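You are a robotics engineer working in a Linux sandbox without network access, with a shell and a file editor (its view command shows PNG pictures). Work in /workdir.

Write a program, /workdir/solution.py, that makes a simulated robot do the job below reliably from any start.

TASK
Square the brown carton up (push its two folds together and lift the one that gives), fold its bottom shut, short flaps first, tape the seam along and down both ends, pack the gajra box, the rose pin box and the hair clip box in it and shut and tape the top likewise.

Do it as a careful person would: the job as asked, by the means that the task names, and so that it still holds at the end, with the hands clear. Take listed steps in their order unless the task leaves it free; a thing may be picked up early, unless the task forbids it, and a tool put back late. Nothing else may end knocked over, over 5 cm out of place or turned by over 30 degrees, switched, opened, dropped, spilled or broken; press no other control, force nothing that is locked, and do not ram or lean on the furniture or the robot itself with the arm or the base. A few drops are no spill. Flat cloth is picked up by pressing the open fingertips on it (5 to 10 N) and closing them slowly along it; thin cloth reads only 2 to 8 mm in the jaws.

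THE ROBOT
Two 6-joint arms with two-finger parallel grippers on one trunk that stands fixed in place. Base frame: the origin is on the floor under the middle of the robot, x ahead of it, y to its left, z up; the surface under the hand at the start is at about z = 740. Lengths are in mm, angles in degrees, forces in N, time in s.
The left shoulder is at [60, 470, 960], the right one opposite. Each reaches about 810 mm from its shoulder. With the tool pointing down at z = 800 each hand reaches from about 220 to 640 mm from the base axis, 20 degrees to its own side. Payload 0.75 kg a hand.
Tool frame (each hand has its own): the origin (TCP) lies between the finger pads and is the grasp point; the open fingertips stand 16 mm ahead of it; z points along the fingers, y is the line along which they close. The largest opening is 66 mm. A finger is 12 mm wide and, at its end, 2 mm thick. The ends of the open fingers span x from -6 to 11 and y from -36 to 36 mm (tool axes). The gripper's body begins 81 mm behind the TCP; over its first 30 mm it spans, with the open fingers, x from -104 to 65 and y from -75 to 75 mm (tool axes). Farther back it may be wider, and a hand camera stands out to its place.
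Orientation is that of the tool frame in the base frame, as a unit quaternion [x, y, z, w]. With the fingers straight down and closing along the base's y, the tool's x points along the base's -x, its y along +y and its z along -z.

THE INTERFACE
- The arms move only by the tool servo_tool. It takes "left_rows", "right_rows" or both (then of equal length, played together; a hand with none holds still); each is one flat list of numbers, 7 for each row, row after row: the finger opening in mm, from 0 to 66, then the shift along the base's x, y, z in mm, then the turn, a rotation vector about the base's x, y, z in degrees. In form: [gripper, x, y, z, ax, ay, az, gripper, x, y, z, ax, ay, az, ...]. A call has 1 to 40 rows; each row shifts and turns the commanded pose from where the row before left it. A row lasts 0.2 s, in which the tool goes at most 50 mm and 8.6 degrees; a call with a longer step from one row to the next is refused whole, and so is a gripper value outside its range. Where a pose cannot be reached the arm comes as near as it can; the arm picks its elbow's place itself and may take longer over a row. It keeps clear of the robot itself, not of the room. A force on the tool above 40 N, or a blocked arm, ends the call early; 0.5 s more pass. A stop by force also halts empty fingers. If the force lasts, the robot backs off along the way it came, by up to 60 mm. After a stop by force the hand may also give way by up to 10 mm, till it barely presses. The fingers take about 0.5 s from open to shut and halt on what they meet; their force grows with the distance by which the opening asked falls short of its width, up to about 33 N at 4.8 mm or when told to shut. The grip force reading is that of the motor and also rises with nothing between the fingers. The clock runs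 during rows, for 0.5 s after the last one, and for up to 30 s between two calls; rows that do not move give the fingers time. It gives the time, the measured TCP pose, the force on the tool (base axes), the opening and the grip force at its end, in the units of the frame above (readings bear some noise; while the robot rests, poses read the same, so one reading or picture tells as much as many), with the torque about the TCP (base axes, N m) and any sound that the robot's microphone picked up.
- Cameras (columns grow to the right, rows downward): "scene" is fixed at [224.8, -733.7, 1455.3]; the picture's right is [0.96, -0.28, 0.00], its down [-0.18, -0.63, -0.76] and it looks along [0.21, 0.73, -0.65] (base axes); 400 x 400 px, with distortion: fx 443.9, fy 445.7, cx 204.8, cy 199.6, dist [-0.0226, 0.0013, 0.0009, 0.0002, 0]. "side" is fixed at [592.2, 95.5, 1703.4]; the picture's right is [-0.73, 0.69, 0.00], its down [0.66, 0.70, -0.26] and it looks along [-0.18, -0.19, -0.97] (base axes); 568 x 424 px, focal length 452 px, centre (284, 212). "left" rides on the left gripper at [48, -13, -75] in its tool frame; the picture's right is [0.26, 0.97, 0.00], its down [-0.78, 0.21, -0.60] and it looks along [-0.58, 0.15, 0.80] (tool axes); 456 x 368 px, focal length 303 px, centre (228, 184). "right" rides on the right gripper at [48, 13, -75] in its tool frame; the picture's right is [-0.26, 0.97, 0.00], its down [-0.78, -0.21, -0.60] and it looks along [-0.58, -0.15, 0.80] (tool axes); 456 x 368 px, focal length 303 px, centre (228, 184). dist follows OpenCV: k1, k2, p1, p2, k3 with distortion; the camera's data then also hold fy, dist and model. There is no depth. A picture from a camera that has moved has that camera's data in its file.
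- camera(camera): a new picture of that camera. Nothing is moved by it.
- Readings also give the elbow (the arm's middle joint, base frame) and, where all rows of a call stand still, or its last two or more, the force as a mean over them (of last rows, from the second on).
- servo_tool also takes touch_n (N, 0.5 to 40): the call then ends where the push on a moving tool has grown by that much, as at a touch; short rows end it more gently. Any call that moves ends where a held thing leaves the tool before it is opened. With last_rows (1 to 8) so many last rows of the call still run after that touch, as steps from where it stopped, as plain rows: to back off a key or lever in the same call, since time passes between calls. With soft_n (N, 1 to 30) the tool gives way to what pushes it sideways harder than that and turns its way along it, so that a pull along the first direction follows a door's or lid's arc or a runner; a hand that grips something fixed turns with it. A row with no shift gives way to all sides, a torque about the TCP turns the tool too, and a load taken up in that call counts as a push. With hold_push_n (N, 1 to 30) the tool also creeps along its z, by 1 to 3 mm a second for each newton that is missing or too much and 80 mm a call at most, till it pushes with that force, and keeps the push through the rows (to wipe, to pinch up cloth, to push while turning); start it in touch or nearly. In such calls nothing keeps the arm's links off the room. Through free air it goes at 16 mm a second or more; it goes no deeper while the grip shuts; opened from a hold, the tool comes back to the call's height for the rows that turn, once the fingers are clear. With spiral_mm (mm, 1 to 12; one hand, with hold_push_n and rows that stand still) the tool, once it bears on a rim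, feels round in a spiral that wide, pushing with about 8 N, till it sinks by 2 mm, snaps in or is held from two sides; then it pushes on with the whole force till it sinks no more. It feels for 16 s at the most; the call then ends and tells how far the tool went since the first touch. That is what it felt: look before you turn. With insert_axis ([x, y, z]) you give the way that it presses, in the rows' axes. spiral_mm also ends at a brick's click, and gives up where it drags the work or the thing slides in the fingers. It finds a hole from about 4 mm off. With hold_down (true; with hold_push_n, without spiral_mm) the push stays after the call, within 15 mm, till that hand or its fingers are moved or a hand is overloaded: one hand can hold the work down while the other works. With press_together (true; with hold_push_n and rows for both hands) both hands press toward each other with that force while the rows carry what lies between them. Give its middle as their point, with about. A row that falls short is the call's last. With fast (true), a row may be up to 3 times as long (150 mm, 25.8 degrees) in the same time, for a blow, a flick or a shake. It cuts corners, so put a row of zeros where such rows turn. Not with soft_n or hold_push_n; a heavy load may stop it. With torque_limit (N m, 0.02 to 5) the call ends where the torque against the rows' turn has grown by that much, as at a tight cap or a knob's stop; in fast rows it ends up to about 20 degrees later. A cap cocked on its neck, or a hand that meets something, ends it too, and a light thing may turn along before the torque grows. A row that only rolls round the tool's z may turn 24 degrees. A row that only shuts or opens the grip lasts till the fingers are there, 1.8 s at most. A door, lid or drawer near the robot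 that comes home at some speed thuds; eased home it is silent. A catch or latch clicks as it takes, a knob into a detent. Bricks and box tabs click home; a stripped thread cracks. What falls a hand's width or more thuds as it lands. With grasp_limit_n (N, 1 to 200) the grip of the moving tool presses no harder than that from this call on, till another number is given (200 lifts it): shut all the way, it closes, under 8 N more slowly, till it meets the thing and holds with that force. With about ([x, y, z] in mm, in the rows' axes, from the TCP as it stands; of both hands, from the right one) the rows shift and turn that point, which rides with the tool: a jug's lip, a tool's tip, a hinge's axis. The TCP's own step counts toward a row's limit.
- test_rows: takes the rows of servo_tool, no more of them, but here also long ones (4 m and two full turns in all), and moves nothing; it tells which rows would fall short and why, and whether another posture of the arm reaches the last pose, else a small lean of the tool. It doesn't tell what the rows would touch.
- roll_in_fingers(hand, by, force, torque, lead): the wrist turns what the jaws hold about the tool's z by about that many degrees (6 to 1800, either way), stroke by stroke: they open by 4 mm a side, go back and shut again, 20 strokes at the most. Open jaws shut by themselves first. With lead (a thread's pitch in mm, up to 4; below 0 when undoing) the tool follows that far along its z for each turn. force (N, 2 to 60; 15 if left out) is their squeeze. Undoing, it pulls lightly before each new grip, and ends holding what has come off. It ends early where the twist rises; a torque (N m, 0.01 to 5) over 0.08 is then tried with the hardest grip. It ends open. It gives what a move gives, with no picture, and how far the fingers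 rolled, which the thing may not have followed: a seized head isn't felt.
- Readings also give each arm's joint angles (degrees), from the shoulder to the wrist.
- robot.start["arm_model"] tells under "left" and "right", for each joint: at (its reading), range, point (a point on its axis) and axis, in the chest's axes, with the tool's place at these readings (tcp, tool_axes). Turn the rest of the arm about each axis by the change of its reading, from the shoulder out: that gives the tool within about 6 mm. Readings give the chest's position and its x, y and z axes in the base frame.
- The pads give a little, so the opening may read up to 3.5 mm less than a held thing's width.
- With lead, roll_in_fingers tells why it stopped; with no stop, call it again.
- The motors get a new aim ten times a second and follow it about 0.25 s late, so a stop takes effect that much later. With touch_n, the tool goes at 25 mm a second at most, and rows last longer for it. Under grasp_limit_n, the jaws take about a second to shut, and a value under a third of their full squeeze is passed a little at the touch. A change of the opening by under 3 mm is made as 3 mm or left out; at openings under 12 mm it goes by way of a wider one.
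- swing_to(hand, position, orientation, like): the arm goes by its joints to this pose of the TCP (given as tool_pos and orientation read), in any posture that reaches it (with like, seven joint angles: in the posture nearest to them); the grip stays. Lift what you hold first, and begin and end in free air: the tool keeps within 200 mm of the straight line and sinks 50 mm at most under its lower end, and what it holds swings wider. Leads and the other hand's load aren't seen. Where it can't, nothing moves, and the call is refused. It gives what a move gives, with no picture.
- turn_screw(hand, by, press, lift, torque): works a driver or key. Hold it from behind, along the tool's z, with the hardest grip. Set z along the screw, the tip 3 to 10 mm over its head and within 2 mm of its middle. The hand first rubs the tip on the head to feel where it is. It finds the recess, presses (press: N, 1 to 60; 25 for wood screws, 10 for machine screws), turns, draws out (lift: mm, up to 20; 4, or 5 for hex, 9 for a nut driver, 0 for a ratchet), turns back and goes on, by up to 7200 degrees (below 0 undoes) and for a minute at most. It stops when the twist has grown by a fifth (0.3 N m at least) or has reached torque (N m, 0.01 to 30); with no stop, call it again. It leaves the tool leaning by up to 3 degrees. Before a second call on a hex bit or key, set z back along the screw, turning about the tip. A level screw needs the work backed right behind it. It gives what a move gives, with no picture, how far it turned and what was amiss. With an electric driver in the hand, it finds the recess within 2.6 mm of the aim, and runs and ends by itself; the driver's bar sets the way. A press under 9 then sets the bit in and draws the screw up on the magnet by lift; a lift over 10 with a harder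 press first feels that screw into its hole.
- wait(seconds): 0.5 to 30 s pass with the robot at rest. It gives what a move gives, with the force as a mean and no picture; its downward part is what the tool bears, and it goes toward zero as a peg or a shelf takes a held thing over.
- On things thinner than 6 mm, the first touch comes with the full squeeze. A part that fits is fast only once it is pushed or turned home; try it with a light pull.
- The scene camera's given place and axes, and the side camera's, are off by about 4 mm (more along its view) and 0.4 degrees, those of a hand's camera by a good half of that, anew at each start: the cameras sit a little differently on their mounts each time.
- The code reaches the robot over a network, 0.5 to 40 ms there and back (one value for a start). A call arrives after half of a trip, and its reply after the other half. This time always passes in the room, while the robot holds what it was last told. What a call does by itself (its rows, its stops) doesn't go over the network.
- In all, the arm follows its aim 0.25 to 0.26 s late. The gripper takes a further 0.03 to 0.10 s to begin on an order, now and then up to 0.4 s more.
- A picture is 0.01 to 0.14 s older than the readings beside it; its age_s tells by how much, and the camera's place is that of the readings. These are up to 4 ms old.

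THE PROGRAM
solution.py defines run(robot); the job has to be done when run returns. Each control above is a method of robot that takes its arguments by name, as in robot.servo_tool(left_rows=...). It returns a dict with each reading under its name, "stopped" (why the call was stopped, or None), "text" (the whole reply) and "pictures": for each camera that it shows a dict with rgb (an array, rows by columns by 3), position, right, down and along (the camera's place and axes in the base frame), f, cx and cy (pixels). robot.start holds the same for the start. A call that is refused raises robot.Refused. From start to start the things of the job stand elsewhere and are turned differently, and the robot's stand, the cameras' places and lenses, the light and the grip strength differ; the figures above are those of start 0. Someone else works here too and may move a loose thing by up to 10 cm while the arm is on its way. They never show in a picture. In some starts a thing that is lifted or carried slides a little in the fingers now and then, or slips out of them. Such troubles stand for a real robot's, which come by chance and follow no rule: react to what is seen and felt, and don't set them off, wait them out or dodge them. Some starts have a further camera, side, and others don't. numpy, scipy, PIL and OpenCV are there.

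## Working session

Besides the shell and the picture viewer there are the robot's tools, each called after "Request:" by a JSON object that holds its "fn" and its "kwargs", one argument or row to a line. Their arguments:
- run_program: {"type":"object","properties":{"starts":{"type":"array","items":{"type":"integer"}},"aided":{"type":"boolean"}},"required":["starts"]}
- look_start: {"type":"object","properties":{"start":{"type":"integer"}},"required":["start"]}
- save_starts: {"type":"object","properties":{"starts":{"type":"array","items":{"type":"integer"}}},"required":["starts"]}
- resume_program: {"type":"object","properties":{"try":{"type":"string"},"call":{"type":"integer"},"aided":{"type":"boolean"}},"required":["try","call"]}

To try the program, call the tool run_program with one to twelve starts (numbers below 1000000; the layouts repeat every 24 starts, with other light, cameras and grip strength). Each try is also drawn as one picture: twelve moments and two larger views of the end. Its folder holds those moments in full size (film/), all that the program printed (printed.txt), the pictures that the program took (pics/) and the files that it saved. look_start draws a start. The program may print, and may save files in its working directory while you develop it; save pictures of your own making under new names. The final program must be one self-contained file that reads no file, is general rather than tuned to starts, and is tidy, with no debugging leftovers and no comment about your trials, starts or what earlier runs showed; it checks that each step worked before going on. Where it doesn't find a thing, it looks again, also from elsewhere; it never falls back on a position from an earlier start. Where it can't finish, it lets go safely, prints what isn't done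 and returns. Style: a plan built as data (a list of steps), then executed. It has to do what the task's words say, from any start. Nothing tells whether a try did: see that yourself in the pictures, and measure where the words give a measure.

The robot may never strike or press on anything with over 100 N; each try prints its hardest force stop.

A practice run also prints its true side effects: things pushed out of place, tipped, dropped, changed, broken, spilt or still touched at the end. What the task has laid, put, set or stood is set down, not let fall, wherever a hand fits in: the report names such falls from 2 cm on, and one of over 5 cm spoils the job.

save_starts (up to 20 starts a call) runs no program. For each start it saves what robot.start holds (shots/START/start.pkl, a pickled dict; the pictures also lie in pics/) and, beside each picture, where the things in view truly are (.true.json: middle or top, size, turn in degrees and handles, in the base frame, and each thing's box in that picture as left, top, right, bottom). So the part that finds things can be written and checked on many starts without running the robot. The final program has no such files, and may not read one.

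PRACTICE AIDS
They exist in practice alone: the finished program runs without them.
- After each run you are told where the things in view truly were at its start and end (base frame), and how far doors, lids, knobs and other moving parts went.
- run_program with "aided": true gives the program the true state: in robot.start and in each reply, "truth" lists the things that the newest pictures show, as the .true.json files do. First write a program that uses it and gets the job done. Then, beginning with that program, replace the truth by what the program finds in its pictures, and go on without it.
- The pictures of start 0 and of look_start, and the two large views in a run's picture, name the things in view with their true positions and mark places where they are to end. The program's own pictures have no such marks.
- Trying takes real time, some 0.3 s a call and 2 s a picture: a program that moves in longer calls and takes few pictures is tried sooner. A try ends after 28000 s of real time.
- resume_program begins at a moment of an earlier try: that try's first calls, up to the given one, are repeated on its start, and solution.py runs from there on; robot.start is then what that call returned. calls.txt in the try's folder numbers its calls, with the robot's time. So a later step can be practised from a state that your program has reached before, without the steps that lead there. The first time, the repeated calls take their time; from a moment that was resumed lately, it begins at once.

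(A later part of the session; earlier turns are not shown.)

```bash
cd /workdir && sed -n 280,436p src/job.py
```

```text
        first = {"left": stop(0, 0, roll, pitch).shifted(-e * 16, 0, -Z * 2), "right": lifter(0, 0).shifted(e * 22 - Z, 60, -Z * 3)}
        for hand in HANDS:
            self.go(hand, first[hand].shifted(Z * 50, first[hand].grip))
        self.must(**first, step=6, rest=2)
        crease = rig.pose("right")[0][2] + 7 + (0, -2, 2)[self.attempt % 3]
        height = crease - lifter(2, 0).tip[2]
        for gap in (20, 16, 13, 10):
            self.must(left=stop(0, 1, roll, pitch), right=lifter(2, 0, height).shifted(e * gap), step=4, rest=1)
            height += crease - rig.pose("right")[0][2]
        force = 13 + 1.5 * min(self.attempt, 2)
        for arc in (((2, 3), (2, 6)), ((5, 9),), ((9, force),), ((22, force), (35, 10), (50, 7), (70, 5), (85, 4), (100, 4))):
            self.must(left=[stop(*step, roll, pitch) for step in arc], right=[lifter(*step, height) for step in arc], step=4, rest=1)
        rig.move(right=rig.goal["right"], rest=10)
        back = (85, 70, 55, 40)
        self.must(right=[lifter(angle, 0, 3) for angle in back[:2]] + [lifter(70, 0, 8).shifted(e * 45), lifter(70, 0, 70).shifted(e * 50)],
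                  left=[stop(100, 0, roll, pitch)] * 3 + [stop(60, 0, roll, pitch).shifted(Z * 60 - e * 50)], step=7)
        self.carton = replace(carton, shear=55)
        self.carton.x, self.carton.y, _ = fold + e * (100 + WIDTH / 2 * cos(55))
        self.rest()
        if self.find_carton("shear").shear < 35:
            raise Trouble("the carton did not open")

    def stand_up(self):
        """Pinches the upper wall through the open end and turns the carton up onto its top flaps."""
        carton = self.find_carton("shear")
        hinge, axes = wall_frame(carton)
        e, _, k = axes.T
        spot = self.fold_spot()
        goal = Carton(spot.x + 10, min(-120, self.edge - 260), -90, "bottom up", carton.shear + 6)
        end, end_axes = wall_frame(goal)
        options = []
        for along, turn, roll in product((0, -25, -50), (0, -12, -24, 12), (1, -1)):
            R = tool(rot(Z, turn) @ -k, Z * roll)
            held = Way(hinge + e * along - k * 6 + Z * CARD / 2, R)
            ways = [Way(held.tip - R[:, 2] * back + Z * up, rot(np.cross(Z, R[:, 2]), tilt) @ R, 64)
                    for back, up, tilt in ((100, 6, 36), (62, 0, 25), (0, 0, 7))]
            pose = carried(held, (hinge, axes))
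            middle, last = carton.frame()[0], goal.frame()[0]
            for f, height in ((0, 25), (0.2, 62), (0.45, 45), (0.75, 35), (1, 18), (1, 0)):
                A = slerp(axes, end_axes, f)
                centre = middle + (last - middle) * min(1, f / 0.45) + Z * height
                ways.append(pose(centre + A @ axes.T @ (hinge - middle) * vec(1, 1, 1), A))
            ways[-1].tip[2] = ways[-2].tip[2] - 18
            options.append((abs(along) / 12 + abs(turn) / 6, ways, ways))
        ways = self.pick("right", options, "the carton's open end", carton)
        self.go("right", ways[0])
        self.must(right=ways[1:3], step=10, rest=1)
        self.pinch("right")
        self.must(right=ways[3:], step=10, turn=4, rest=2)
        self.carton = goal

    def bend_square(self):
        """While the right hand holds a long wall, the left one pushes the carton past square, so that it stays so."""
        for reach in (140, 146, 150, 150):
            carton = self.find_carton("shear")
            if carton.shear > 85:
                break
            hinge, axes = wall_frame(carton)
            e, n, _ = axes.T
            corner = (hinge - e * LENGTH / 2) * vec(1, 1, 0) + Z * 850
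            options = []
            for turn, tilt, roll in product((0, -15, 15, -30), (58, 50, 66), (0, 180)):
                R, ways = leaning(rot(Z, turn) @ e, tilt) @ rot(Z, roll), []
                for angle in np.linspace(carton.shear, reach, 6):
                    s = e * cos(angle) + n * sin(angle)
                    out = np.cross(Z, s)
                    ways.append(Way(corner - s * 110 + out * (CARD + 5), R, 0, -out * np.interp(angle, (70, 130), (3, 8))))
                ways = [ways[0].shifted(-e * 45, 0)] + ways
                options.append((abs(turn) / 10 + abs(tilt - 58) / 4, ways, ways))
            ways = self.pick("left", options, "the short wall", carton)
            self.go("left", ways[0])
            self.must(left=ways[1:], step=5, rest=20)
            self.must(left=[way.shifted(0) for way in ways[-2::-1]], step=10)
            self.carton = replace(carton, shear=86)
            self.carton.x, self.carton.y, _ = hinge - (e * cos(86) + n * sin(86)) * WIDTH / 2
            self.rest("left")
        if abs(carton.shear - 90) > 8:
            raise Trouble("the carton does not stay square")
        self.carry(self.fold_spot(), self.rig.goal["right"])

    def carry(self, goal, held, lift=14):
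        """Takes the pinched carton to a place, either way round, and lets go."""
        pose, options = carried(held, (self.carton.at(), rot(Z, self.carton.yaw))), []
        for turn in wrap(goal.yaw - self.carton.yaw + vec(0, 180)):
            ways = [pose(self.carton.at() + (goal.at() - self.carton.at()) * f + Z * lift,
                         rot(Z, self.carton.yaw + turn * f)) for f in np.linspace(0, 1, 5)]
            ways.append(ways[-1].shifted(-Z * (lift + 1)))
            options.append((abs(turn) / 10, ways, ways))
        self.must(right=self.pick("right", options, "the carton's next place", self.carton), step=10, turn=4, rest=1)
        self.release("right", 45)
        self.back_off("right", 100)
        self.carton = replace(self.carton, x=goal.x, y=goal.y, yaw=goal.yaw)

    def bring_to(self, goal):
        """Pinches the right long flap from above and slides the carton to a place."""
        for attempt in range(3):
            carton = self.find_carton()
            if carton.apart(goal) < 25:
                return
            hinge, out = carton.hinge("right")
            options = []
            for roll in (1, -1):
                way = Way(hinge + out * CARD / 2 + Z * 22, tool(-Z, out * roll), 45)
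                last = carried(way, (carton.at(), rot(Z, carton.yaw)))(goal.at(), rot(Z, goal.yaw))
                options.append((0, [way.shifted(Z * 70, 45), way, last], way))
            way = self.pick("right", options, "the long flap", carton)
            self.go("right", way.shifted(Z * 70, 45))
            self.must(right=way, step=12)
            self.pinch("right")
            self.carry(goal, way, 4 if self.packed else 12)
            self.rest("right")
        raise Trouble("the carton does not get to its place")

    # ------------------------------------------------------------ the flaps

    def fold_short_flaps(self):
        self.rest()
        for side in SHORT:
            self.fold_short_flap(side)

    def fold_short_flap(self, side):
        """Bends the flap in by its top, then opens the fingers so that the outer one presses it past flat."""
        carton = self.find_carton()
        hinge, out = carton.hinge(side)
        axis = np.cross(out, Z)

        def at(R, angle, radius, tilt, gap, opening=None):
            bent, tilted, share = rot(axis, angle), rot(axis, tilt), min(angle / 30, 1)
            tip = hinge - R[:, 0] * 22 + bent @ (Z * radius + out * CARD) - tilted @ out * gap / 2 - Z * 5 * share
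            return Way(tip, tilted @ R, gap if opening is None else opening, -Z * 4 * share)

        bending = [(angle, 42, angle, CARD, 0) for angle in (15, 30, 45, 55)]
        pressing = [(57, 42, 53, 14), (60, 42, 50, 18), (63, 42, 43, 26), (66, 41, 35, 34), (69, 40, 27, 46),
                    (90, 37, 22, 46), (100, 35, 10, 46), (110, 35, 0, 46), (120, 38, 0, 46), (132, 44, 0, 46)]
        leaving = [(90, 36, 0, 46), (50, 75, 0, 46), (20, 115, 0, 46)]
        rolls = [tool(-Z, out * roll) for roll in (1, -1)]
        R = self.pick("right", [(0, [at(R, *step) for step in bending + pressing + leaving], R) for R in rolls],
                      "a short flap", carton)
        start = at(R, 0, 42, 0, CARD, 55)
        self.go("right", start.shifted(Z * 50, 55))
        self.must(right=start, step=12)
        self.pinch("right")
        self.rig.move(right=[at(R, *step) for step in bending], step=4, turn=4, rest=1)
        self.must(right=[at(R, *step) for step in pressing], step=4, turn=4, rest=15)
        self.must(right=[at(R, *step).shifted(0) for step in leaving], step=10)
        setattr(self.carton, side, 70)
        self.rest("right")

    def shut_long_flaps(self):
        """The right hand holds the short flaps down while the left one bends its long flap over them. Then the right
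        hand pushes the other one shut, and the left one ends up holding both."""
        rig = self.rig
        self.bring_to(replace(self.seam_spot(), stance=self.carton.stance))
        carton = self.carton
        hinge, o = carton.hinge("left")
        t, middle = az(carton.yaw), carton.at(z=hinge[2])
        R = tool(-Z * cos(60) - t * sin(60), o)
```

```bash
cd /workdir && cat src/head.py src/core.py
```

```text
"""Squares up a flat carton, folds and tapes its bottom, packs three boxes in it, and folds and tapes its top."""

from dataclasses import dataclass, replace
from itertools import product

import cv2
import numpy as np
from scipy.spatial.transform import Rotation

# ---------------------------------------------------------------- geometry

X, Y, Z = np.eye(3)
HANDS = ("left", "right")
TABLE = 740.0


def vec(*values):
    return np.array(values, float)


def unit(v):
    return np.asarray(v, float) / np.linalg.norm(v)


def level(v):
    """The horizontal direction of a vector."""
    return unit(vec(v[0], v[1], 0))


def az(degrees):
    """The horizontal direction with this azimuth."""
    return vec(np.cos(np.radians(degrees)), np.sin(np.radians(degrees)), 0)


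def azimuth(v):
    return np.degrees(np.arctan2(v[1], v[0]))


def wrap(degrees, period=360):
    return (degrees + period / 2) % period - period / 2


def sin(degrees):
    return np.sin(np.radians(degrees))


def cos(degrees):
    return np.cos(np.radians(degrees))


def rmat(rotation_vector):
    return Rotation.from_rotvec(rotation_vector, degrees=True).as_matrix()


def rvec(R):
    return Rotation.from_matrix(R).as_rotvec(degrees=True)


def rot(axis, degrees):
    x, y, z = unit(axis)
    K = np.array([[0, -z, y], [z, 0, -x], [-y, x, 0]])
    return np.eye(3) + sin(degrees) * K + (1 - cos(degrees)) * K @ K


def slerp(A, B, t):
    return rmat(rvec(B @ A.T) * t) @ A


def tool(z, y):
    """The tool frame whose fingers point along z and close along y."""
    z = unit(z)
    y = unit(y - z * np.dot(y, z))
    return np.column_stack([np.cross(y, z), y, z])


def leaning(d, tilt):
    """Fingers side by side, tilted from straight down toward the direction d."""
    return tool(unit(d) * sin(tilt) - Z * cos(tilt), np.cross(Z, d))


DOWN = tool(-Z, Y)
HALF_TURN = rot(Z, 180)

# ---------------------------------------------------------------- the arms

SHOULDER = {"left": vec(60, 470, 960), "right": vec(60, -470, 960)}
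MIRROR = {"left": -1, "right": 1}
UPPER_ARM, FOREARM, HAND, TIP = vec(60, 0, 300), 300.0, 215.7, 16.0
FLANGE = np.array([[0, 0, 1], [0, 1, 0], [-1, 0, 0.0]])
STIFFNESS = vec(60, 250, 220, 30, 100, 30)  # N m per radian
FRICTION = vec(0.28, 0.57, 0.49, 0.11, 0.10, 0.27)  # degrees that a moving joint trails
SAG = vec(0, 1.0, 1.25, 7.0, 5.0, 0)  # degrees per metre of lever


def chain(hand, q):
    """Fingertip place, tool frame, and each joint's place and axis at joint angles q."""
    s = MIRROR[hand]
    waist = rot(Z, s * q[0])
    elbow = SHOULDER[hand] + waist @ rot(Y, q[1]) @ UPPER_ARM
    fore = waist @ rot(Y, q[1] + q[2] - 90) @ rot(X, s * q[3])
    wrist = elbow + fore[:, 0] * FOREARM
    R = fore @ rot(Y, q[4]) @ rot(X, s * q[5]) @ FLANGE
    places = np.array([SHOULDER[hand], SHOULDER[hand], elbow, wrist, wrist, wrist])
    axes = np.array([s * Z, waist[:, 1], waist[:, 1], s * fore[:, 0], fore[:, 1], s * R[:, 2]])
    return wrist + R[:, 2] * HAND, R, places, axes


def joints(hand, tip, R, near=None):
    """Joint angles for a fingertip pose, with the wrist bent down or else as near as may be to other angles.
    Beyond the reach they are those of the stretched arm."""
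    s = MIRROR[hand]
    w = tip - R[:, 2] * HAND - SHOULDER[hand]
    upper = np.linalg.norm(UPPER_ARM)
    d = min(np.linalg.norm(w), upper + FOREARM - 1)
    at_shoulder = np.degrees(np.arccos((upper**2 + d**2 - FOREARM**2) / (2 * upper * d)))
    at_elbow = np.degrees(np.arccos((upper**2 + FOREARM**2 - d**2) / (2 * upper * FOREARM)))
    crank = np.degrees(np.arctan2(UPPER_ARM[0], UPPER_ARM[2]))
    q2 = 90 - np.degrees(np.arctan2(w[2], np.hypot(w[0], w[1]))) - at_shoulder - crank
    q3 = 180 - at_elbow + crank
    M = (rot(Z, azimuth(w)) @ rot(Y, q2 + q3 - 90)).T @ R @ FLANGE.T
    q4, q6 = np.degrees(np.arctan2([M[1, 0], M[0, 1]], [-M[2, 0], M[0, 2]]))
    q = vec(s * azimuth(w), q2, q3, s * q4, np.degrees(np.arccos(np.clip(M[0, 0], -1, 1))), s * q6)
    if near is None:
        return q
    both = [near + wrap(p - near) for p in (q, q * vec(1, 1, 1, 1, -1, 1) + vec(0, 0, 0, 180, 0, 180))]
    return min(both, key=lambda p: np.abs(p - near).sum())


def margin(hand, ways, near=None):
    """How far, roughly in degrees, a path stays from the arm's limits (below 0: beyond them)."""
    least = np.inf
    for a, b in zip([ways[0]] + ways, ways):
        count = 1 + int(max(np.linalg.norm(b.tip - a.tip) / 40, np.linalg.norm(rvec(b.R @ a.R.T)) / 15))
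        for t in np.arange(1, count + 1) / count:
            tip, R = a.tip + (b.tip - a.tip) * t, slerp(a.R, b.R, t)
            q = near = joints(hand, tip, R, near)
            reach = np.linalg.norm(tip - R[:, 2] * HAND - SHOULDER[hand])
            least = min(least, (597 - reach) / 2, 68 - q[1], 150 - q[2], 168 - abs(q[3]),
                        116 - q[4], q[4] + 98, abs(q[4]) - 12, 171 - abs(q[5]))
    return least


def give(hand, q, push):
    """Degrees by which the joints yield to the arm's weight and to the hand's push."""
    tip, R, places, axes = chain(hand, q)

    def lever(point, force):
        return np.sum(np.cross(point - places, force) * axes, axis=1) / 1000

    elbow, wrist = places[2], places[3]
    weight = (lever(wrist + R[:, 2] * 80, -Z) + lever((elbow + wrist) / 2, -Z) * vec(0, 1, 1, 0, 0, 0)
              + lever(elbow, -Z) * vec(0, 1.5, 0, 0, 0, 0))
    return SAG * weight - np.degrees(lever(tip, push) / STIFFNESS)


class Way:
    """A waypoint: fingertip place, tool frame, opening (None keeps it) and the hand's push."""

    def __init__(self, tip, R, grip=None, push=(0, 0, 0)):
        self.tip, self.R, self.grip, self.push = np.asarray(tip, float), R, grip, np.asarray(push, float)

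    def shifted(self, by, grip=None, push=(0, 0, 0)):
        return Way(self.tip + by, self.R, grip, push)


class Trouble(Exception):
    """A step did not work."""


class Rig:
    """Moves the fingertips along waypoints, making up for the joints' sag and friction."""

    def __init__(self, robot):
        self.robot = robot
        self.reading = robot.start
        self.sent, self.goal, self.q, self.aim, self.slack = {}, {}, {}, {}, {}
        self.relaxed = set()
        for hand in HANDS:
            self.restart(hand, 66.0)
            self.sent[hand] = (vec(*self.reading[hand + "_tool_pos"]) + Z * 8, DOWN)

    def note(self, reply):
        self.reading = reply
        return reply

    def pose(self, hand):
        R = Rotation.from_quat(self.reading[hand + "_orientation"]).as_matrix()
        return vec(*self.reading[hand + "_tool_pos"]) + R[:, 2] * TIP, R

    def force(self, hand):
        return vec(*self.reading.get(hand + "_mean force", self.reading[hand + "_ft_force"]))

    def width(self, hand):
        return self.reading[hand + "_grip_width"]

    def angles(self, hand):
        return np.delete(vec(*self.reading[hand + "_joint angles"]), 2)

    def restart(self, hand, grip):
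        """After a stop the robot takes the measured pose as its command."""
        self.goal[hand] = Way(*self.pose(hand), grip)
        q = self.q[hand] = joints(hand, *self.pose(hand), self.angles(hand))
        self.aim[hand], self.slack[hand] = q - give(hand, q, np.zeros(3)), np.zeros(6)
        self.sent[hand] = self.command(hand, self.goal[hand])

    def command(self, hand, way):
        """The TCP pose to ask for so that the hand gets to this waypoint."""
        q = self.q[hand] = joints(hand, way.tip, way.R, self.q[hand])
        aim = q - give(hand, q, way.push)
        self.slack[hand] = np.clip(self.slack[hand] + (aim - self.aim[hand]) / 0.4, -1, 1)
        self.aim[hand] = aim
        tip, R = chain(hand, aim + FRICTION * self.slack[hand] * (abs(q[4]) > 8))[:2]
        return tip - R[:, 2] * TIP, R

    def rows(self, paths, step, turn):
        rows = {hand: [] for hand in paths}
        for i in range(max(map(len, paths.values()))):
            ends = {hand: path[min(i, len(path) - 1)] for hand, path in paths.items()}
            starts = dict(self.goal)
            count = 1 + int(max(max(np.linalg.norm(end.tip - starts[hand].tip) / step,
                                    np.linalg.norm(rvec(end.R @ starts[hand].R.T)) / turn)
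                                for hand, end in ends.items()) - 1e-6)
            for t in np.arange(1, count + 1) / count:
                steps = {}
                for hand, b in ends.items():
                    a = starts[hand]
                    self.goal[hand] = Way(a.tip + (b.tip - a.tip) * t, slerp(a.R, b.R, t),
                                          a.grip if b.grip is None else b.grip, a.push + (b.push - a.push) * t)
                    p, R = self.command(hand, self.goal[hand])
                    steps[hand] = np.r_[p - self.sent[hand][0], rvec(R @ self.sent[hand][1].T)]
                    self.sent[hand] = (p, R)
                parts = 1 + int(max(max(np.linalg.norm(s[:3]) / 48, np.linalg.norm(s[3:]) / 8.3) for s in steps.values()))
                for hand, s in steps.items():
                    rows[hand] += [[self.goal[hand].grip, *(s / parts)]] * parts
        return rows

    def move(self, step=30, turn=6, rest=0, free=False, options=None, **paths):
        """Plays each hand's waypoints, together; a free move also corrects what the model missed.
        Returns whether it ran to its end."""
        paths = {hand: path if isinstance(path, list) else [path] for hand, path in paths.items()}
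        moving = list(paths)
        paths = {**{hand: [self.goal[hand]] for hand in self.relaxed}, **paths}
        self.relaxed = set()
        rows = self.rows(paths, step, turn)
        for hand in paths:
            rows[hand] += [[self.goal[hand].grip, 0, 0, 0, 0, 0, 0]] * rest
        for first in range(0, len(rows[hand]), 40):
            calls = {hand + "_rows": [float(x) for row in rows[hand][first:first + 40] for x in row] for hand in paths}
            reply = self.note(self.robot.servo_tool(**calls, **(options or {})))
            if reply["stopped"] or any("out of reach" in key for key in reply):
                for hand in HANDS:
                    goal = self.goal[hand]
                    self.restart(hand, goal.grip)
                    if hand not in moving:
                        self.goal[hand] = goal
                        self.relaxed.add(hand)
                return False
        for hand in moving if free else ():
            (tip, R), goal, (p, S) = self.pose(hand), self.goal[hand], self.sent[hand]
            miss = tip - R[:, 2] * TIP - goal.tip + goal.R[:, 2] * TIP
            self.sent[hand] = (p + miss * free, S @ slerp(np.eye(3), goal.R.T @ R, free))
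        return True

    def swing(self, hand, q, push=(0, 0, 0)):
        """Goes by the joints to a posture; unlike a move, this can pass the straight wrist."""
        self.q[hand], goal = q, Way(*chain(hand, q)[:2], self.goal[hand].grip, push)
        p, R = self.command(hand, goal)
        self.note(self.robot.swing_to(hand=hand, position=p.tolist(), like=np.insert(q, 2, 0).tolist(),
                                      orientation=Rotation.from_matrix(R).as_quat().tolist()))
        self.sent[hand], self.goal[hand] = (p, R), goal

    def shift(self, hand, by, grip=None, **how):
        return self.move(**{hand: self.goal[hand].shifted(by, grip)}, **how)

    def grip(self, hand, opening, rest=3):
        goal = self.goal[hand]
        return self.move(**{hand: goal.shifted(0, opening, goal.push)}, rest=rest)
```

```bash
cd /workdir && cat src/shapes.py src/moves.py
```

```text
# ---------------------------------------------------------------- the things

BOXES = {"gajra box": vec(125, 52, 36), "hair clip box": vec(85, 50, 34), "rose pin box": vec(105, 45, 30)}
CARD = 3.5
LENGTH, WIDTH, FLAP = 200.0, 140.0, 70.0
SIDES, SHORT = ("near", "right", "far", "left"), ("near", "far")
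SIGNS = np.array([(1, 1), (1, -1), (-1, -1), (-1, 1)])


def quad(middle, a, b):
    return middle + SIGNS[:, :1] * a + SIGNS[:, 1:] * b


class Block:
    """A solid cuboid."""

    def __init__(self, centre, R, size):
        self.centre, self.R, self.half = np.asarray(centre, float), R, np.asarray(size, float) / 2

    def distance(self, points):
        beyond = np.abs((points - self.centre) @ self.R) - self.half
        return np.linalg.norm(np.maximum(beyond, 0), axis=-1) + np.minimum(beyond.max(axis=-1), 0)

    def faces(self):
        a = (self.R * self.half).T
        return np.array([quad(self.centre + s * a[i], a[i - 1], a[i - 2]) for i in range(3) for s in (1, -1)])


@dataclass
class Thing:
    """Something whose middle is at x, y and whose long side has the azimuth yaw."""
    x: float
    y: float
    yaw: float

    def at(self, along=0, across=0, z=TABLE):
        return vec(self.x, self.y, z) + az(self.yaw) * along + az(self.yaw + 90) * across

    def block(self, along, across, low, size):
        return Block(self.at(along, across, low + size[2] / 2), rot(Z, self.yaw), size)

    def faces(self):
        return np.concatenate([block.faces() for block in self.blocks()])

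    def apart(self, other):
        """Roughly how far, in mm, this pose is from another."""
        return np.hypot(self.x - other.x, self.y - other.y) + abs(wrap(self.yaw - other.yaw, 180))


@dataclass
class Box(Thing):
    name: str
    size: np.ndarray
    foot: float = TABLE

    def blocks(self):
        return [self.block(0, 0, self.foot, self.size)]


class Gun(Thing):
    """The tape gun as it lies, its nose toward yaw."""
    ROLLER = vec(141.5, -50.5, 0)
    MIDDLE = TABLE + 29

    def blocks(self):
        return [self.block(-89, -18, TABLE, (128, 22, 49)), self.block(35, 8.5, TABLE, (104, 104, 58)),
                self.block(115, -35, TABLE, (76, 56, 56))]

    def faces(self):
        """Its red parts: the handle and the hub."""
        rim = np.array([self.at(35, 8.5, TABLE + 56) + az(a) * 38 for a in range(0, 390, 30)])
        hub = [[rim[::3][:4].mean(axis=0), *rim[i:i + 3]] for i in range(0, 12, 2)]
        return np.concatenate([self.block(-89, -18, TABLE + 9, (128, 22, 40)).faces(), hub])


@dataclass
class Nose(Thing):
    """The taped nose of the hanging gun. It travels toward yaw and the handle leans that way. The roller lies aside
    to the left of x, y, z, and the nose is swung to the left."""
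    z: float
    lean: float
    aside: float = 0.0
    swing: float = 0.0

    def axes(self):
        return gun_axes(az(self.yaw), self.lean) @ rot(Y, -self.swing)

    def faces(self):
        rim = np.array([vec(-100, 5, 0)] + [az(a) * 12.5 for a in range(-85, 96, 30)] + [vec(-100, 15, 0)])
        band = np.array([[a + Z * 24, b + Z * 24, b - Z * 24, a - Z * 24] for a, b in zip(rim, rim[1:])])
        return self.at(0, self.aside, self.z) + band @ self.axes().T


@dataclass
class Turned(Thing):
    """Another thing, turned about a point by the rotation vector x, y, yaw."""
    thing: Thing
    pivot: np.ndarray

    def turn(self):
        return rmat([self.x, self.y, self.yaw])

    def faces(self):
        return self.pivot + (self.thing.faces() - self.pivot) @ self.turn().T


class Leaflet(Thing):
    """The leaning sheet, given by the middle of its foot, with yaw pointing to its back."""

    def blocks(self):
        R = rot(Z, self.yaw) @ rot(Y, 36)
        return [Block(self.at() + R @ vec(60, 0, 164), R, (120, 420, 328))]


@dataclass
class Carton(Thing):
    """The carton: lying, standing bottom up on its top flaps, or upright. Shear is the angle between its walls.
    Standing, its yaw points to the robot, and the last four tell how far the upper flaps are folded in."""
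    stance: str = "lying"
    shear: float = 2.0
    near: float = 0.0
    right: float = 0.0
    far: float = 0.0
    left: float = 0.0

    def frame(self):
        """Its middle, and the directions of the long walls, the short walls and the tube."""
        e = az(self.yaw)
        if self.stance == "lying":
            n, z = Z, TABLE + CARD + WIDTH / 2 * sin(self.shear)
        else:
            n, z = np.cross(Z, e), TABLE + (116 if self.stance == "bottom up" else 52.5)
        return vec(self.x, self.y, z), e, e * cos(self.shear) + n * sin(self.shear), np.cross(e, n)

    def hinge(self, side, end=1):
        """The middle of a flap's crease and the outward normal of its wall."""
        middle, e, s, k = self.frame()
        sign = 1 if side in ("near", "right") else -1
        if side in SHORT:
            return middle + e * sign * LENGTH / 2 + k * end * 42, np.cross(s, k) * sign
        return middle + s * sign * WIDTH / 2 + k * end * 45.5, np.cross(k, e) * sign

    def faces(self):
        k, faces = self.frame()[3], []
        for side in SIDES:
            (upper, out), lower = self.hinge(side), self.hinge(side, -1)[0]
            along = np.cross(k, out) * (WIDTH if side in SHORT else LENGTH) / 2
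            faces.append(quad((upper + lower) / 2 + out * CARD, along * 1.03, (upper - lower) / 2))
            for end, crease, angle in ((1, upper, getattr(self, side)), (-1, lower, 90 * (self.stance == "upright"))):
                up, face = k * end * cos(angle) - out * sin(angle), out * cos(angle) + k * end * sin(angle)
                faces.append(quad(crease + up * FLAP / 2 + face * CARD * 0.7, along, up * FLAP / 2))
        return np.array(faces)

    def blocks(self):
        R = rot(Z, self.yaw)
        corners = self.faces().reshape(-1, 3) @ R
        low, high = corners.min(axis=0), corners.max(axis=0)
        return [Block(R @ (low + high) / 2, R, high - low)]


def hand_points(opening):
    """Points on the outside of a gripper, from the fingertips in the tool's axes."""
    points = [(x, side * (opening / 2 + 2 + 0.31 * d), -d) for d in (0, 15, 30, 48, 65)
              for x in (-6 - 0.34 * d, 0, 6 + 0.43 * d) for side in (1, -1)]
    points += [(x, y, -d) for d in (88, 111) for x in (-33, 0, 33) for y in (-75, -38, 0, 38, 75)]
    points += [(65, y, -d) for d in (81, 111) for y in (-25, 0, 25)]
    points += [(x, y, -d) for d in (111, 151) for x in (-55, -108) for y in (-22, 22)]
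    points += [(x, y, -d) for d in (165, 216) for x, y in 28 * SIGNS]
    return np.array(points)


def arm_blocks(hand, q):
    """A gripper's fingers, body and cameras, its wrist and its forearm."""
    tip, R, places, axes = chain(hand, q)
    parts = (((3, 0, -45), (50, 60, 70)), ((0, 0, -100), (66, 150, 26)), ((50, 0, -96), (32, 50, 32)),
             ((-80, 0, -131), (56, 46, 42)), ((0, 0, -175), (60, 60, 130)))
    along = unit(places[3] - places[2])
    return [Block(tip + R @ centre, R, size) for centre, size in parts] + [
        Block((places[2] + places[3]) / 2, tool(along, axes[4]), (60, 70, FOREARM + 40))]

# ---------------------------------------------------------------- planning free moves


def clearance(ways, blocks, opening=None, load=None):
    """The least distance of a hand, and of the points it carries, from some blocks."""
    points = []
    for way in ways:
        opening = opening if way.grip is None else way.grip
        local = hand_points(opening or 0) if load is None else np.r_[hand_points(opening or 0), load]
        points.append(way.tip + local @ way.R.T)
    return min([block.distance(np.concatenate(points)).min() for block in blocks], default=np.inf)


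def choose(hand, options, blocks=()):
    """Of (cost, waypoints, result) options, the result that best keeps off the arm's limits and the blocks."""
    best = (-np.inf, None)
    for cost, ways, result in sorted(options, key=lambda option: option[0]):
        if 24 - cost <= best[0]:
            break
        room = min(clearance(ways, blocks), 12)
        play = min(margin(hand, ways), 12) if room > 0 else 0
        if play > 0 and play + room - cost > best[0]:
            best = (play + room - cost, result)
    return best[1]


def joint_path(hand, stops):
    """Joint angles in small steps through these postures."""
    path = []
    for a, b in zip(stops, stops[1:]):
        count = 1 + int(np.abs((b - a) / vec(4, 5, 5, 7, 7, 7)).max())
        path += [a + (b - a) * t for t in np.arange(1, count + 1) / count]
    return path


def route(hand, first, last, blocks, opening, load=None):
    """Postures to pass between two postures so as to keep clear of the blocks."""
    def lifted(q, height):
        tip, R = chain(hand, q)[:2]
        return joints(hand, tip + Z * height, R, q)

    def room(path):
        return clearance([Way(*chain(hand, q)[:2]) for q in path], blocks, opening, load)

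    enough, best = min(25, room([first, last]) - 3), (-np.inf, None)
    for up, over, back in sorted(product((0, 50, 110, 180), (0, 50, 110, 180), (0, 15, 35)),
                                 key=lambda option: option[0] + option[1] + 6 * option[2]):
        a, b = lifted(first, up), lifted(last, over)
        stops = [first, a, (a + b) / 2 - vec(0, back, 0, 0, 0, 0), b, last]
        if all(np.all(np.abs(q - stop)[3:] < 45) and q[4] < 122 for q, stop in ((a, first), (b, last))):
            best = max(best, (room(joint_path(hand, stops)), stops), key=lambda option: option[0])
        if best[0] >= enough:
            break
    return best[1]


def box_grip(box, tilt=0, along=0, side=0, depth=20):
    """The fingertips' pose for holding a box across its width."""
    return Way(box.at(along, 0, box.foot + box.size[2] - depth), rot(az(box.yaw), side) @ leaning(az(box.yaw), tilt))


def carried(way, frame):
    """A function that gives the waypoint for other places of a frame (origin, axes) that is fixed to the hand."""
    tip, R = frame[1].T @ (way.tip - frame[0]), frame[1].T @ way.R
    return lambda origin, axes, **more: Way(origin + axes @ tip, axes @ R, **more)


def wall_frame(carton):
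    """The frame of the long wall by which the carton is stood up and carried."""
    (hinge, out), k = carton.hinge("right"), carton.frame()[3]
    return hinge, np.column_stack([np.cross(out, k), out, k])


def gun_axes(t, lean):
    """The axes of the gun hanging nose down, leaning toward the direction t in which it travels."""
    nose, flank = -Z * cos(lean) - t * sin(lean), np.cross(Z, t)
    return np.column_stack([nose, np.cross(flank, nose), flank])
```

```bash
cd /workdir && cat src/eyes.py src/dev.py b.py
```

```text
# ---------------------------------------------------------------- seeing

# hue of (log R/G, log G/B), how far it may stray either way, and the least saturation
COLOURS = {"carton": (56, 15, 0.22), "gajra box": (-25, 17, 0.2), "hair clip box": (84, 13, 0.35),
           "rose pin box": (152, 30, 0.16), "red": (5, 13, 0.5), "tape": (56, 16, 0.5)}
PLATE = np.array([quad(vec(x, y, 830), X * 60, Y * 100) for x in (112, -8) for y in range(-600, 601, 200)])


def colour_of(thing):
    return {Gun: "red", Nose: "tape", Carton: "carton"}.get(type(thing)) or thing.name


class View:
    """A picture with its camera."""

    def __init__(self, picture):
        self.lens = picture
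        self.origin = vec(*picture["position"])
        self.axes = np.array([picture[key] for key in ("right", "down", "along")], float)
        self.log = np.log(cv2.GaussianBlur(picture["rgb"].astype(np.float32), (0, 0), 0.6) + 6)
        self.clear = np.ones(self.log.shape[:2], np.float32)
        self.white, self.doubt = np.zeros(3, np.float32), {}

    def project(self, points):
        p = (points - self.origin) @ self.axes.T
        p = p[..., :2] / np.maximum(p[..., 2:], 8)
        r2 = np.minimum((p**2).sum(axis=-1, keepdims=True), 1)
        p = p * (1 + self.lens.get("dist", [0])[0] * r2)
        return p * (self.lens["f"], self.lens.get("fy", self.lens["f"])) + (self.lens["cx"] - 0.5, self.lens["cy"] - 0.5)

    def sample(self, image, points):
        pixels = self.project(points).astype(np.float32)
        return cv2.remap(image, pixels[..., 0], pixels[..., 1], cv2.INTER_LINEAR)

    def outline(self, faces, corner=(0, 0), shape=None, zoom=1):
        """The mask of these faces in the picture, or in an enlarged window of it."""
        mask = np.zeros(shape or self.clear.shape, np.uint8)
        for face in np.rint(((self.project(faces) - corner + 0.5) * zoom - 0.5) * 16).astype(np.int32):
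            cv2.fillConvexPoly(mask, face, 1, shift=4)
        return mask

    def hide(self, points, radius):
        """Leaves out what balls round these points cover."""
        for pixel, depth in zip(self.project(points), (points - self.origin) @ self.axes[2]):
            if depth > radius:
                cv2.circle(self.clear, tuple(pixel.astype(int).tolist()), int(self.lens["f"] * radius / depth + 1), 0, -1)

    def hide_arm(self, hand, q, opening):
        tip, R, places, _ = chain(hand, q)
        for a, b, radius in ((places[0] - Z * 110, places[0], 70), (places[0], places[2], 60),
                             (places[2], places[3], 45), (places[3], tip - R[:, 2] * 110, 42)):
            self.hide(np.linspace(a, b, 10), radius)
        points = tip + hand_points(opening) @ R.T
        self.hide(points[:30], 12)
        self.hide(points[30:], 24)

    def evidence(self, colour):
        """For each pixel, from 1 where it has this colour to -1 where it has not; 0 where it tells nothing."""
        hue, stray, least = COLOURS[colour]
        r, g, b = np.moveaxis(self.log - self.white, 2, 0)
        along, across = (r - g) * cos(hue) + (g - b) * sin(hue), (g - b) * cos(hue) - (r - g) * sin(hue)
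        match = np.minimum((along - least) / (0.5 * least), (along * sin(stray) + 0.03 - np.abs(across)) / 0.05)
        known = self.clear * (self.log.min(axis=2) < np.log(235)) * ~self.doubt.get(colour, np.False_)
        return (np.clip(match, -1, 1) * known).astype(np.float32)


class Match:
    """Scores poses of a thing by how much of its colour they cover in some views."""

    def __init__(self, views, thing, reach):
        self.windows = []
        for view in views:
            evidence = view.evidence(colour_of(thing))
            scale = view.lens["f"] / np.linalg.norm(thing.at() - view.origin)
            pixels, size = view.project(thing.faces()).reshape(-1, 2), evidence.shape[::-1]
            low = np.clip(pixels.min(axis=0) - reach * scale, 0, size).astype(int)
            high = np.clip(pixels.max(axis=0) + reach * scale, 0, size).astype(int)
            if (high - low).min() > 3:
                zoom = int(np.clip(350 // (high - low).max(), 1, 4))
                window = cv2.resize(evidence[low[1]:high[1], low[0]:high[0]], None, fx=zoom, fy=zoom)
                self.windows.append((view, low, zoom, window / (zoom * scale)**2))

    def score(self, thing, measure=lambda values: values):
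        faces = thing.faces()
        return sum(float(measure(window[view.outline(faces, low, window.shape, zoom) > 0]).sum())
                   for view, low, zoom, window in self.windows)

    def share(self, thing):
        """The share of the thing's visible area that has its colour, and that area in mm²."""
        area = self.score(thing, np.abs)
        return 0.5 + 0.5 * self.score(thing) / (area + 1), area

    def climb(self, thing, step, least=0.4, keys=("x", "y", "yaw"), pull=0.1):
        """The best pose nearby; what the views leave open stays as it was."""
        def value(shift):
            moved = replace(thing, **{key: getattr(thing, key) + d for key, d in zip(keys, shift)})
            return self.score(moved) - pull * shift @ shift, moved

        shift = np.zeros(len(keys))
        best, found = value(shift)
        while step >= least:
            before = best
            for move in np.concatenate([np.eye(len(keys)), -np.eye(len(keys))]) * step:
                score, moved = value(shift + move)
                if score > best:
                    best, found, shift = score, moved, shift + move
            step /= 1 if best > before else 2
        return found


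def floor_grid(yaw, along, across, z=TABLE):
    return az(yaw) * along[:, None, None] + az(yaw + 90) * across[None, :, None] + Z * z


class Eyes:
    """Finds the things in the cameras' pictures."""

    def __init__(self, rig):
        self.rig = rig
        self.fixed = [name for name in ("side", "scene") if name in rig.robot.start["pictures"]]
        self.white, self.doubt = {}, {}
        self.offset = {name: np.zeros(3) for name in self.fixed}
        self.bias, self.trust = np.zeros(3), 1.0
        for hand in HANDS:
            self.view(hand, rig.robot.start["pictures"].get(hand))

    def view(self, camera, picture=None):
        view = View(picture or self.rig.robot.camera(camera=camera)["pictures"][camera])
        for hand in HANDS:
            if camera != hand:
                view.hide_arm(hand, self.rig.angles(hand), self.rig.width(hand))
        view.clear[view.outline(PLATE) > 0] = 0
        if camera not in self.white:
            grid = floor_grid(0, np.arange(260, 620, 6), np.arange(-520, 160, 6))
            colours = view.sample(view.log, grid)[view.sample(view.clear, grid) > 0.9]
            grey = colours[(np.ptp(colours, axis=1) < 0.3) & (colours.mean(axis=1) > np.log(85))]
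            self.white[camera] = np.median(grey, axis=0) if len(grey) > 30 else np.full(3, 5, np.float32)
        view.white, view.doubt = self.white[camera], self.doubt.get(camera, {})
        if camera in self.fixed:
            view.origin += self.offset[camera] + self.bias
        else:
            brightest, grey = view.log.max(axis=2), np.ptp(view.log - view.white, axis=2) < 0.45
            view.clear[brightest < view.log.mean() - np.where(grey, 0.3, 0.8)] = 0
        return view

    def views(self):
        return [self.view(camera) for camera in self.fixed]

    def steps(self, views, yaw, along, across):
        """For each view, the change of colour in the direction yaw over the table's plane, and where it is known."""
        grid = floor_grid(yaw, along, across)
        for view in views:
            plain = view.clear * (np.ptp(view.log - view.white, axis=2) < 0.35)
            layers = np.dstack([view.log, plain])
            near, far = (np.mean([view.sample(layers, grid + az(yaw) * d * side) for d in (3, 8, 13)], axis=0)
                         for side in (-1, 1))
            yield (far - near)[..., :3], (near[..., 3] > 0.9) & (far[..., 3] > 0.6)

    def find_leaflet(self, views):
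        along, across, found = np.arange(440, 760, 2.0), np.arange(-620, 260, 5.0), []
        for yaw in range(-14, 15, 2):
            rise = sum((np.clip(step.mean(axis=2), -0.1, 0.25) - 0.06) * known
                       for step, known in self.steps(views, yaw, along, across))
            rise = cv2.blur(rise, (84, 3), borderType=cv2.BORDER_CONSTANT)[:, 42:-42]
            i, j = np.unravel_index(rise.argmax(), rise.shape)
            found.append((rise.max(), *(az(yaw) * along[i] + az(yaw + 90) * across[j + 42])[:2], yaw))
        return Leaflet(*max(found)[1:])

    def find_edge(self, views, yaw, along, across):
        """How far toward yaw the table's top goes."""
        strength = 0
        for step, known in self.steps(views, yaw, along, across):
            step = np.dstack([np.clip(step.mean(axis=2), -0.2, 0.2), 4 * np.clip(np.diff(step, axis=2), -0.05, 0.05)])
            strength = strength + np.sqrt(np.sum(cv2.blur(step * known[..., None], (15, 1))**2, axis=2)).sum(axis=1)
        strength = np.maximum(strength - np.median(strength), 0)
        first = np.argmax(strength > 0.7 * strength.max())
        return along[first + np.argmax(strength[first:first + 5])]

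    def search(self, views, things, region):
        """The best of these shapes anywhere in a region of the table, or None."""
        xs, ys = np.arange(*region[0], 6.0), np.arange(*region[1], 6.0)
        size = things[0].faces().reshape(-1, 3)
        grid = floor_grid(0, xs, ys, size[:, 2].mean())
        seen = sum(view.sample(np.maximum(view.evidence(colour_of(things[0])), 0), grid) for view in views)
        seen = cv2.GaussianBlur(seen, (0, 0), size[:, :2].std(axis=0).mean() / 10)
        i, j = np.unravel_index(seen.argmax(), seen.shape)
        starts = [replace(thing, x=xs[i] + thing.x, y=ys[j] + thing.y) for thing in things]
        match = Match(views, starts[0], 110)
        found = max((match.climb(start, 16, 4, pull=0) for start in starts), key=match.score)
        return self.refine(views, found)

    def refine(self, views, thing, keys=("x", "y", "yaw"), step=4):
        """The pose near the given one, or None where the thing is not seen there."""
        match = Match(views, thing, 25 + 6 * step)
        found = match.climb(thing, step, keys=keys)
        share, area = match.share(found)
        return found if share > 0.55 and area > 1200 else None

    def out_of_view(self, hand):
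        """A resting pose in which the arm hides little of the table."""
        grid, options = floor_grid(0, np.arange(250, 620, 20), np.arange(-600, 250, 20), 780), []
        for waist in (-40, -20, 0, 20):
            q = vec(waist, -22, 112, 0, 90, 0)
            views = [View(self.rig.robot.start["pictures"][camera]) for camera in self.fixed]
            for view in views:
                view.hide_arm(hand, q, 66)
            options.append((sum(view.sample(view.clear, grid).mean() for view in views) - abs(waist - 10) / 4000, waist, q))
        return Way(*chain(hand, max(options)[2])[:2], 66)

    def settle(self, views, carton):
        """Learns from the flat carton how the fixed cameras differ, and what else has its colour."""
        for camera, view in zip(self.fixed, views):
            own = self.refine([view], carton) or carton
            self.offset[camera] = carton.at() - own.at()
            view.origin += self.offset[camera]
            brown = np.uint8(view.evidence("carton") > 0)
            brown[cv2.dilate(view.outline(carton.faces()), np.ones((9, 9))) > 0] = 0
            self.doubt[camera] = {"carton": cv2.dilate(brown, np.ones((3, 3))) > 0}

    def close_look(self, hand, thing):
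        """Where a thing is as the hand's own camera sees it. This also corrects the fixed cameras."""
        seen = self.refine([self.view(hand)], thing)
        if not seen or seen.apart(thing) > 30:
            return None
        self.trust += 1
        self.bias += (seen.at() - thing.at()) / self.trust
        return seen

    def sight_along(self, carton):
        """Lines the camera of the left hand, which holds the carton's near end, up with the far end.
        Returns a function that finds the gun's nose over the seam in that camera."""
        empty = self.view("left")
        far = carton.at(-LENGTH / 2, 0, carton.hinge("left")[0][2])
        match = Match([empty], Box(*far[:2], carton.yaw, "carton", vec(10, WIDTH, CARD), far[2]), 70)
        turn = match.climb(Turned(0, 0, 0, carton, empty.origin), 4, 0.1, pull=1).turn()
        doubt = cv2.dilate(np.uint8(empty.evidence("tape") > 0), np.ones((5, 5))) > 0

        def find(nose):
            view = self.last = self.view("left")
            view.axes, view.doubt = view.axes @ turn, {"tape": doubt}
            match = Match([view], nose, 130)
            found = max((match.climb(replace(nose, aside=aside, swing=aside / 3.3), 8, keys=("aside", "z", "swing"))
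                         for aside in range(-75, 76, 25)), key=match.score)
            share, area = match.share(found)
            return found if share > 0.7 and area > 500 else None
        return find

import pickle, builtins, traceback, time, json
np.set_printoptions(precision=0,suppress=True,linewidth=200)
_LOG=open('log.txt','a')
def print(*a,**k): builtins.print(*a,file=_LOG,flush=True,**k)
TRUTH={}; SHOTS=[]; SNAPS=[]; OPT=globals().get('OPT',{})
class Spy:
    def __init__(s,robot): s.r=robot; s.start=robot.start; s.Refused=robot.Refused; s.last=robot.start; s.n=OPT.get('call',0); s.take(robot.start)
    def take(s,r):
        for t in r.get('truth',[]): TRUTH[t['name']]=t
        if 'left_tool_pos' in r: s.last=r
        for k in r:
            if 'out of reach' in k: print('   SHORT',k[:5],r[k][:130])
        if r.get('heard'): print('   HEARD',r['heard'].replace(', ',' '))
        if r.get('stopped'): print('   STOPPED',r['stopped'][:110])
        return r
    def __getattr__(s,name):
        if name.startswith('__'): raise AttributeError(name)
        def f(**kw):
            s.n+=1; r=s.take(getattr(s.r,name)(**kw))
            if name=='camera': SHOTS.append((s.n,kw['camera'],{k:v for k,v in s.last.items() if k not in('text','pictures','arm_model','truth')},dict(TRUTH)))
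            return r
        return f
def true_carton(like):
    T=TRUTH
    if 'brown carton left wall' not in T or 'brown carton back wall' not in T: return None
    L,B=T['brown carton left wall'],T['brown carton back wall']; e=vec(*B['centre'])-vec(*B['pivot']); k=vec(*L['axis']); a=L['now']
    pl=vec(*L['pivot']); pb=vec(*B['pivot']); e=unit(e); c=2*vec(*L['centre'])-pl; s=unit(vec(*L['centre'])-pl)
    F=T.get('brown carton'); m=(vec(*F['centre'])+vec(*B['centre']))/2 if F else vec(*B['centre'])
    yaw=like.yaw+wrap(azimuth(e)-like.yaw,180); out=replace(like,x=m[0],y=m[1],yaw=yaw,shear=a if like.stance!='upright' else 180-a); out.z=m[2]; out.tilt=np.degrees(np.arccos(abs(k[2])))
    if like.stance!='lying':
        for n in('front','back','left','right'):
            f=T.get(f"brown carton {n} {'top' if like.stance=='upright' else 'bottom'} flap")
            if f: d=vec(*f['pivot'])-m; setattr(out,SIDES[int(round((azimuth(d)-yaw)/90))%4],f['now'])
    return out
def cs(c): return f"{c.x:.0f},{c.y:.0f},{c.yaw:.0f} sh{c.shear:.0f}"+(f" f{c.near:.0f},{c.right:.0f},{c.far:.0f},{c.left:.0f}" if c.stance!='lying' else '')
def truegun(R):
    from scipy.optimize import least_squares
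    g=TRUTH['red tape gun']; cc=vec(*g['centre']); d=cc-vec(*g['handles'][0]); G0=R@HALF_TURN@DOWN
    G=rmat(least_squares(lambda w:np.r_[rmat(w)@G0@vec(93.7,17.8,0)-d,(np.degrees(np.arccos((rmat(w)@G0)[2,2]))-g['tilt'])*1.5,.3*w@G0[:,0]],vec(0,0,0)).x)@G0
    return cc+G@vec(141.5,-50.5,0),G,G0
def status(job):
    rig=job.rig; o=f"[{rig.reading['time_s']:.0f}|{rig.robot.n}]"
    for h in HANDS:
        p,R=rig.pose(h)
        if h in job.rests and np.linalg.norm(p-job.rests[h].tip)<30: continue
        o+=f" {h[0].upper()}{p.round().astype(int)} e{(p-rig.goal[h].tip).round().astype(int)} F{rig.force(h).round().astype(int)} g{rig.width(h):.0f}"+(f" lag{lag:.0f}" if (lag:=np.linalg.norm(rig.sent[h][0]-p+R[:,2]*TIP))>25 else '')
    c=job.carton and true_carton(job.carton)
    if c: o+=' T '+cs(c)+(f' tilt{c.tilt:.0f}' if 1.5<c.tilt<88.5 else '')
    g=TRUTH.get('red tape gun')
    if g and g['tilt']>25 and job.carton:
        r,G,G0=truegun(rig.pose('right')[1]); r=r-c.at(z=c.hinge('left')[0][2]+CARD); t=az(c.yaw)
        o+=f" roller{vec(r@t,r@az(c.yaw-90),r[2])} lean{np.degrees(np.arctan2(-G[:,0]@t,-G[2,0])):.0f} sw{np.degrees(np.arcsin(G[:,0]@np.cross(t,Z))):.0f} tw{np.degrees(np.arcsin(G[:,2]@t)):.0f} rel{rvec(G.T@G0)}"
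    return o.replace('[ ','[').replace('  ',' ').replace('  ',' ')
def wrap_method(cls,name,after):
    f=getattr(cls,name)
    def g(s,*a,**k):
        r=f(s,*a,**k); after(s,r,*a,**k); return r
    setattr(cls,name,g)
def _fc(s,r,*a,**k):
    c=true_carton(r)
    if c: print(f"  carton {cs(r)} err {r.x-c.x:.0f},{r.y-c.y:.0f},{r.yaw-c.yaw:.0f} T {cs(c)}")
def _th(name,r,tag):
    t=TRUTH.get(name)
    if t and r: print(f"  {tag} {name[:5]} {r.x:.0f},{r.y:.0f},{r.yaw:.0f} err {r.x-t['centre'][0]:.0f},{r.y-t['centre'][1]:.0f},{wrap(r.yaw-t['yaw'],180):.0f}")
    else: print(' ',tag,name,r and (round(r.x),round(r.y),round(r.yaw)))
wrap_method(Job,'find_carton',_fc)
wrap_method(Job,'find_box',lambda s,r,n,*a:_th(n,r,'box'))
wrap_method(Job,'find_gun',lambda s,r,*a:_th('red tape gun',r,'gun'))
wrap_method(Eyes,'close_look',lambda s,r,h,t:_th(getattr(t,'name','red tape gun'),r,'close '+h))
wrap_method(Job,'survey',lambda s,r:print(f"  table {s.front:.0f},{s.edge:.0f} leaflet {s.leaflet.x:.0f},{s.leaflet.y:.0f} offs",*s.eyes.offset.values()))
JOB=[]
_sa=Eyes.sight_along
def _sight(s,c):
    f=_sa(s,c)
    def g(n):
        r=f(n); print('  nose',r and f'{r.aside:.0f},{r.z-n.z:.0f} sw{r.swing:.0f}',status(JOB[0]).split(' T ')[-1]); return r
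    return g
Eyes.sight_along=_sight
def _mv(s,r,**k):
    if OPT.get('verbose') and not k.get('free'):
        if OPT['verbose']>1: s.robot.camera(camera='side')
        print('  ',status(JOB[0]))
wrap_method(Rig,'move',_mv)
_move=Rig.move
def _checked(s,**kw):
    for h in HANDS:
        if h in kw and not kw.get('free'):
            ws=kw[h] if isinstance(kw[h],list) else [kw[h]]; mg=margin(h,[s.goal[h]]+ws,s.q[h])
            if mg<0: print('   margin',h,ws[-1].tip.round(),s.q[h].round(),'->',joints(h,ws[-1].tip,ws[-1].R,s.q[h]).round(),round(mg))
    return _move(s,**kw)
Rig.move=_checked
def flat(o):
    if isinstance(o,(Job,Rig,Eyes,Way,Block,Thing)): return ('@',type(o).__name__,{k:flat(v) for k,v in o.__dict__.items() if k not in('robot','reading') and not(k=='rig' and isinstance(o,Eyes))})
    if isinstance(o,dict): return {k:flat(v) for k,v in o.items()}
    if isinstance(o,list): return [flat(v) for v in o]
    return o
def unflat(o):
    if isinstance(o,tuple) and len(o)==3 and isinstance(o[0],str) and o[0]=='@':
        x=object.__new__(globals()[o[1]]); x.__dict__.update({k:unflat(v) for k,v in o[2].items()}); return x
    if isinstance(o,dict): return {k:unflat(v) for k,v in o.items()}
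    if isinstance(o,list): return [unflat(v) for v in o]
    return o
def run(robot):
    import zlib
    spy=Spy(robot); job=Job(spy); first=OPT.get('first',0); t0=time.time()
    if 'state' in OPT:
        st,T=pickle.loads(zlib.decompress(OPT['state'])); old=unflat(st); TRUTH.update(T)
        for k in('rig','eyes'): getattr(job,k).__dict__.update(old.__dict__.pop(k).__dict__)
        job.__dict__.update(old.__dict__)
    JOB.append(job)
    try:
        for i,(name,step,*args) in list(enumerate(PLAN))[first:OPT.get('last',99)+1]:
            SNAPS.append((i,spy.last['time_s'],spy.n,zlib.compress(pickle.dumps((flat(job),TRUTH)))))
            print(f'== {i} {name} {status(job)}')
            if 'execute' in globals() and not OPT.get('plain'): execute(job,step,args)
            else: step(job,*args)
        SNAPS.append((i+1,spy.last['time_s'],spy.n,zlib.compress(pickle.dumps((flat(job),TRUTH)))))
        print('== END',status(job))
    except Exception as e:
        tb=traceback.extract_tb(e.__traceback__); print('!! FAILED',repr(e),[f'{t.name}:{t.lineno}' for t in tb][-5:])
        for c in job.eyes.fixed: spy.camera(camera=c)
        print(status(job))
    print(f'real {time.time()-t0:.0f}s')
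    pickle.dump((SNAPS,SHOTS),open('data.pkl','wb'))
#!/usr/bin/env python3
"""b.py [RUN[_startN] STEP] [k=v ...]: build the dev solution.py (resuming at a plan step)"""
import sys,pickle,glob
pos=[a for a in sys.argv[1:] if '=' not in a]; OPT={k:eval(v) for k,v in(a.split('=') for a in sys.argv[1:] if '=' in a)}
if pos:
    r=pos[0]; d=glob.glob(f'runs/{int(r.split("_")[0]):03d}_'+('start'+r.split('_')[1] if '_' in r else '*'))[0]
    i,t,n,st=[s for s in pickle.load(open(d+'/data.pkl','rb'))[0] if s[0]==int(pos[1])][-1]
    calls=[l.split() for l in open(d+'/calls.txt') if l[0].isdigit()]; c=[int(l[0]) for l in calls if abs(float(l[1])-t)<.06 and l[3] in('servo_tool','swing_to')][-1]
    OPT.update(first=i,state=st,call=c); print('try',d[5:],'call',c)
src=''.join(open(f'src/{f}.py').read() for f in('head','core','shapes','eyes','moves','job'))+f'\nOPT={OPT!r}\n'+open('src/dev.py').read()+(open(f"x{OPT['x']}.py").read() if 'x' in OPT else '')
open('solution.py','w').write(src); compile(src,'solution.py','exec')
```

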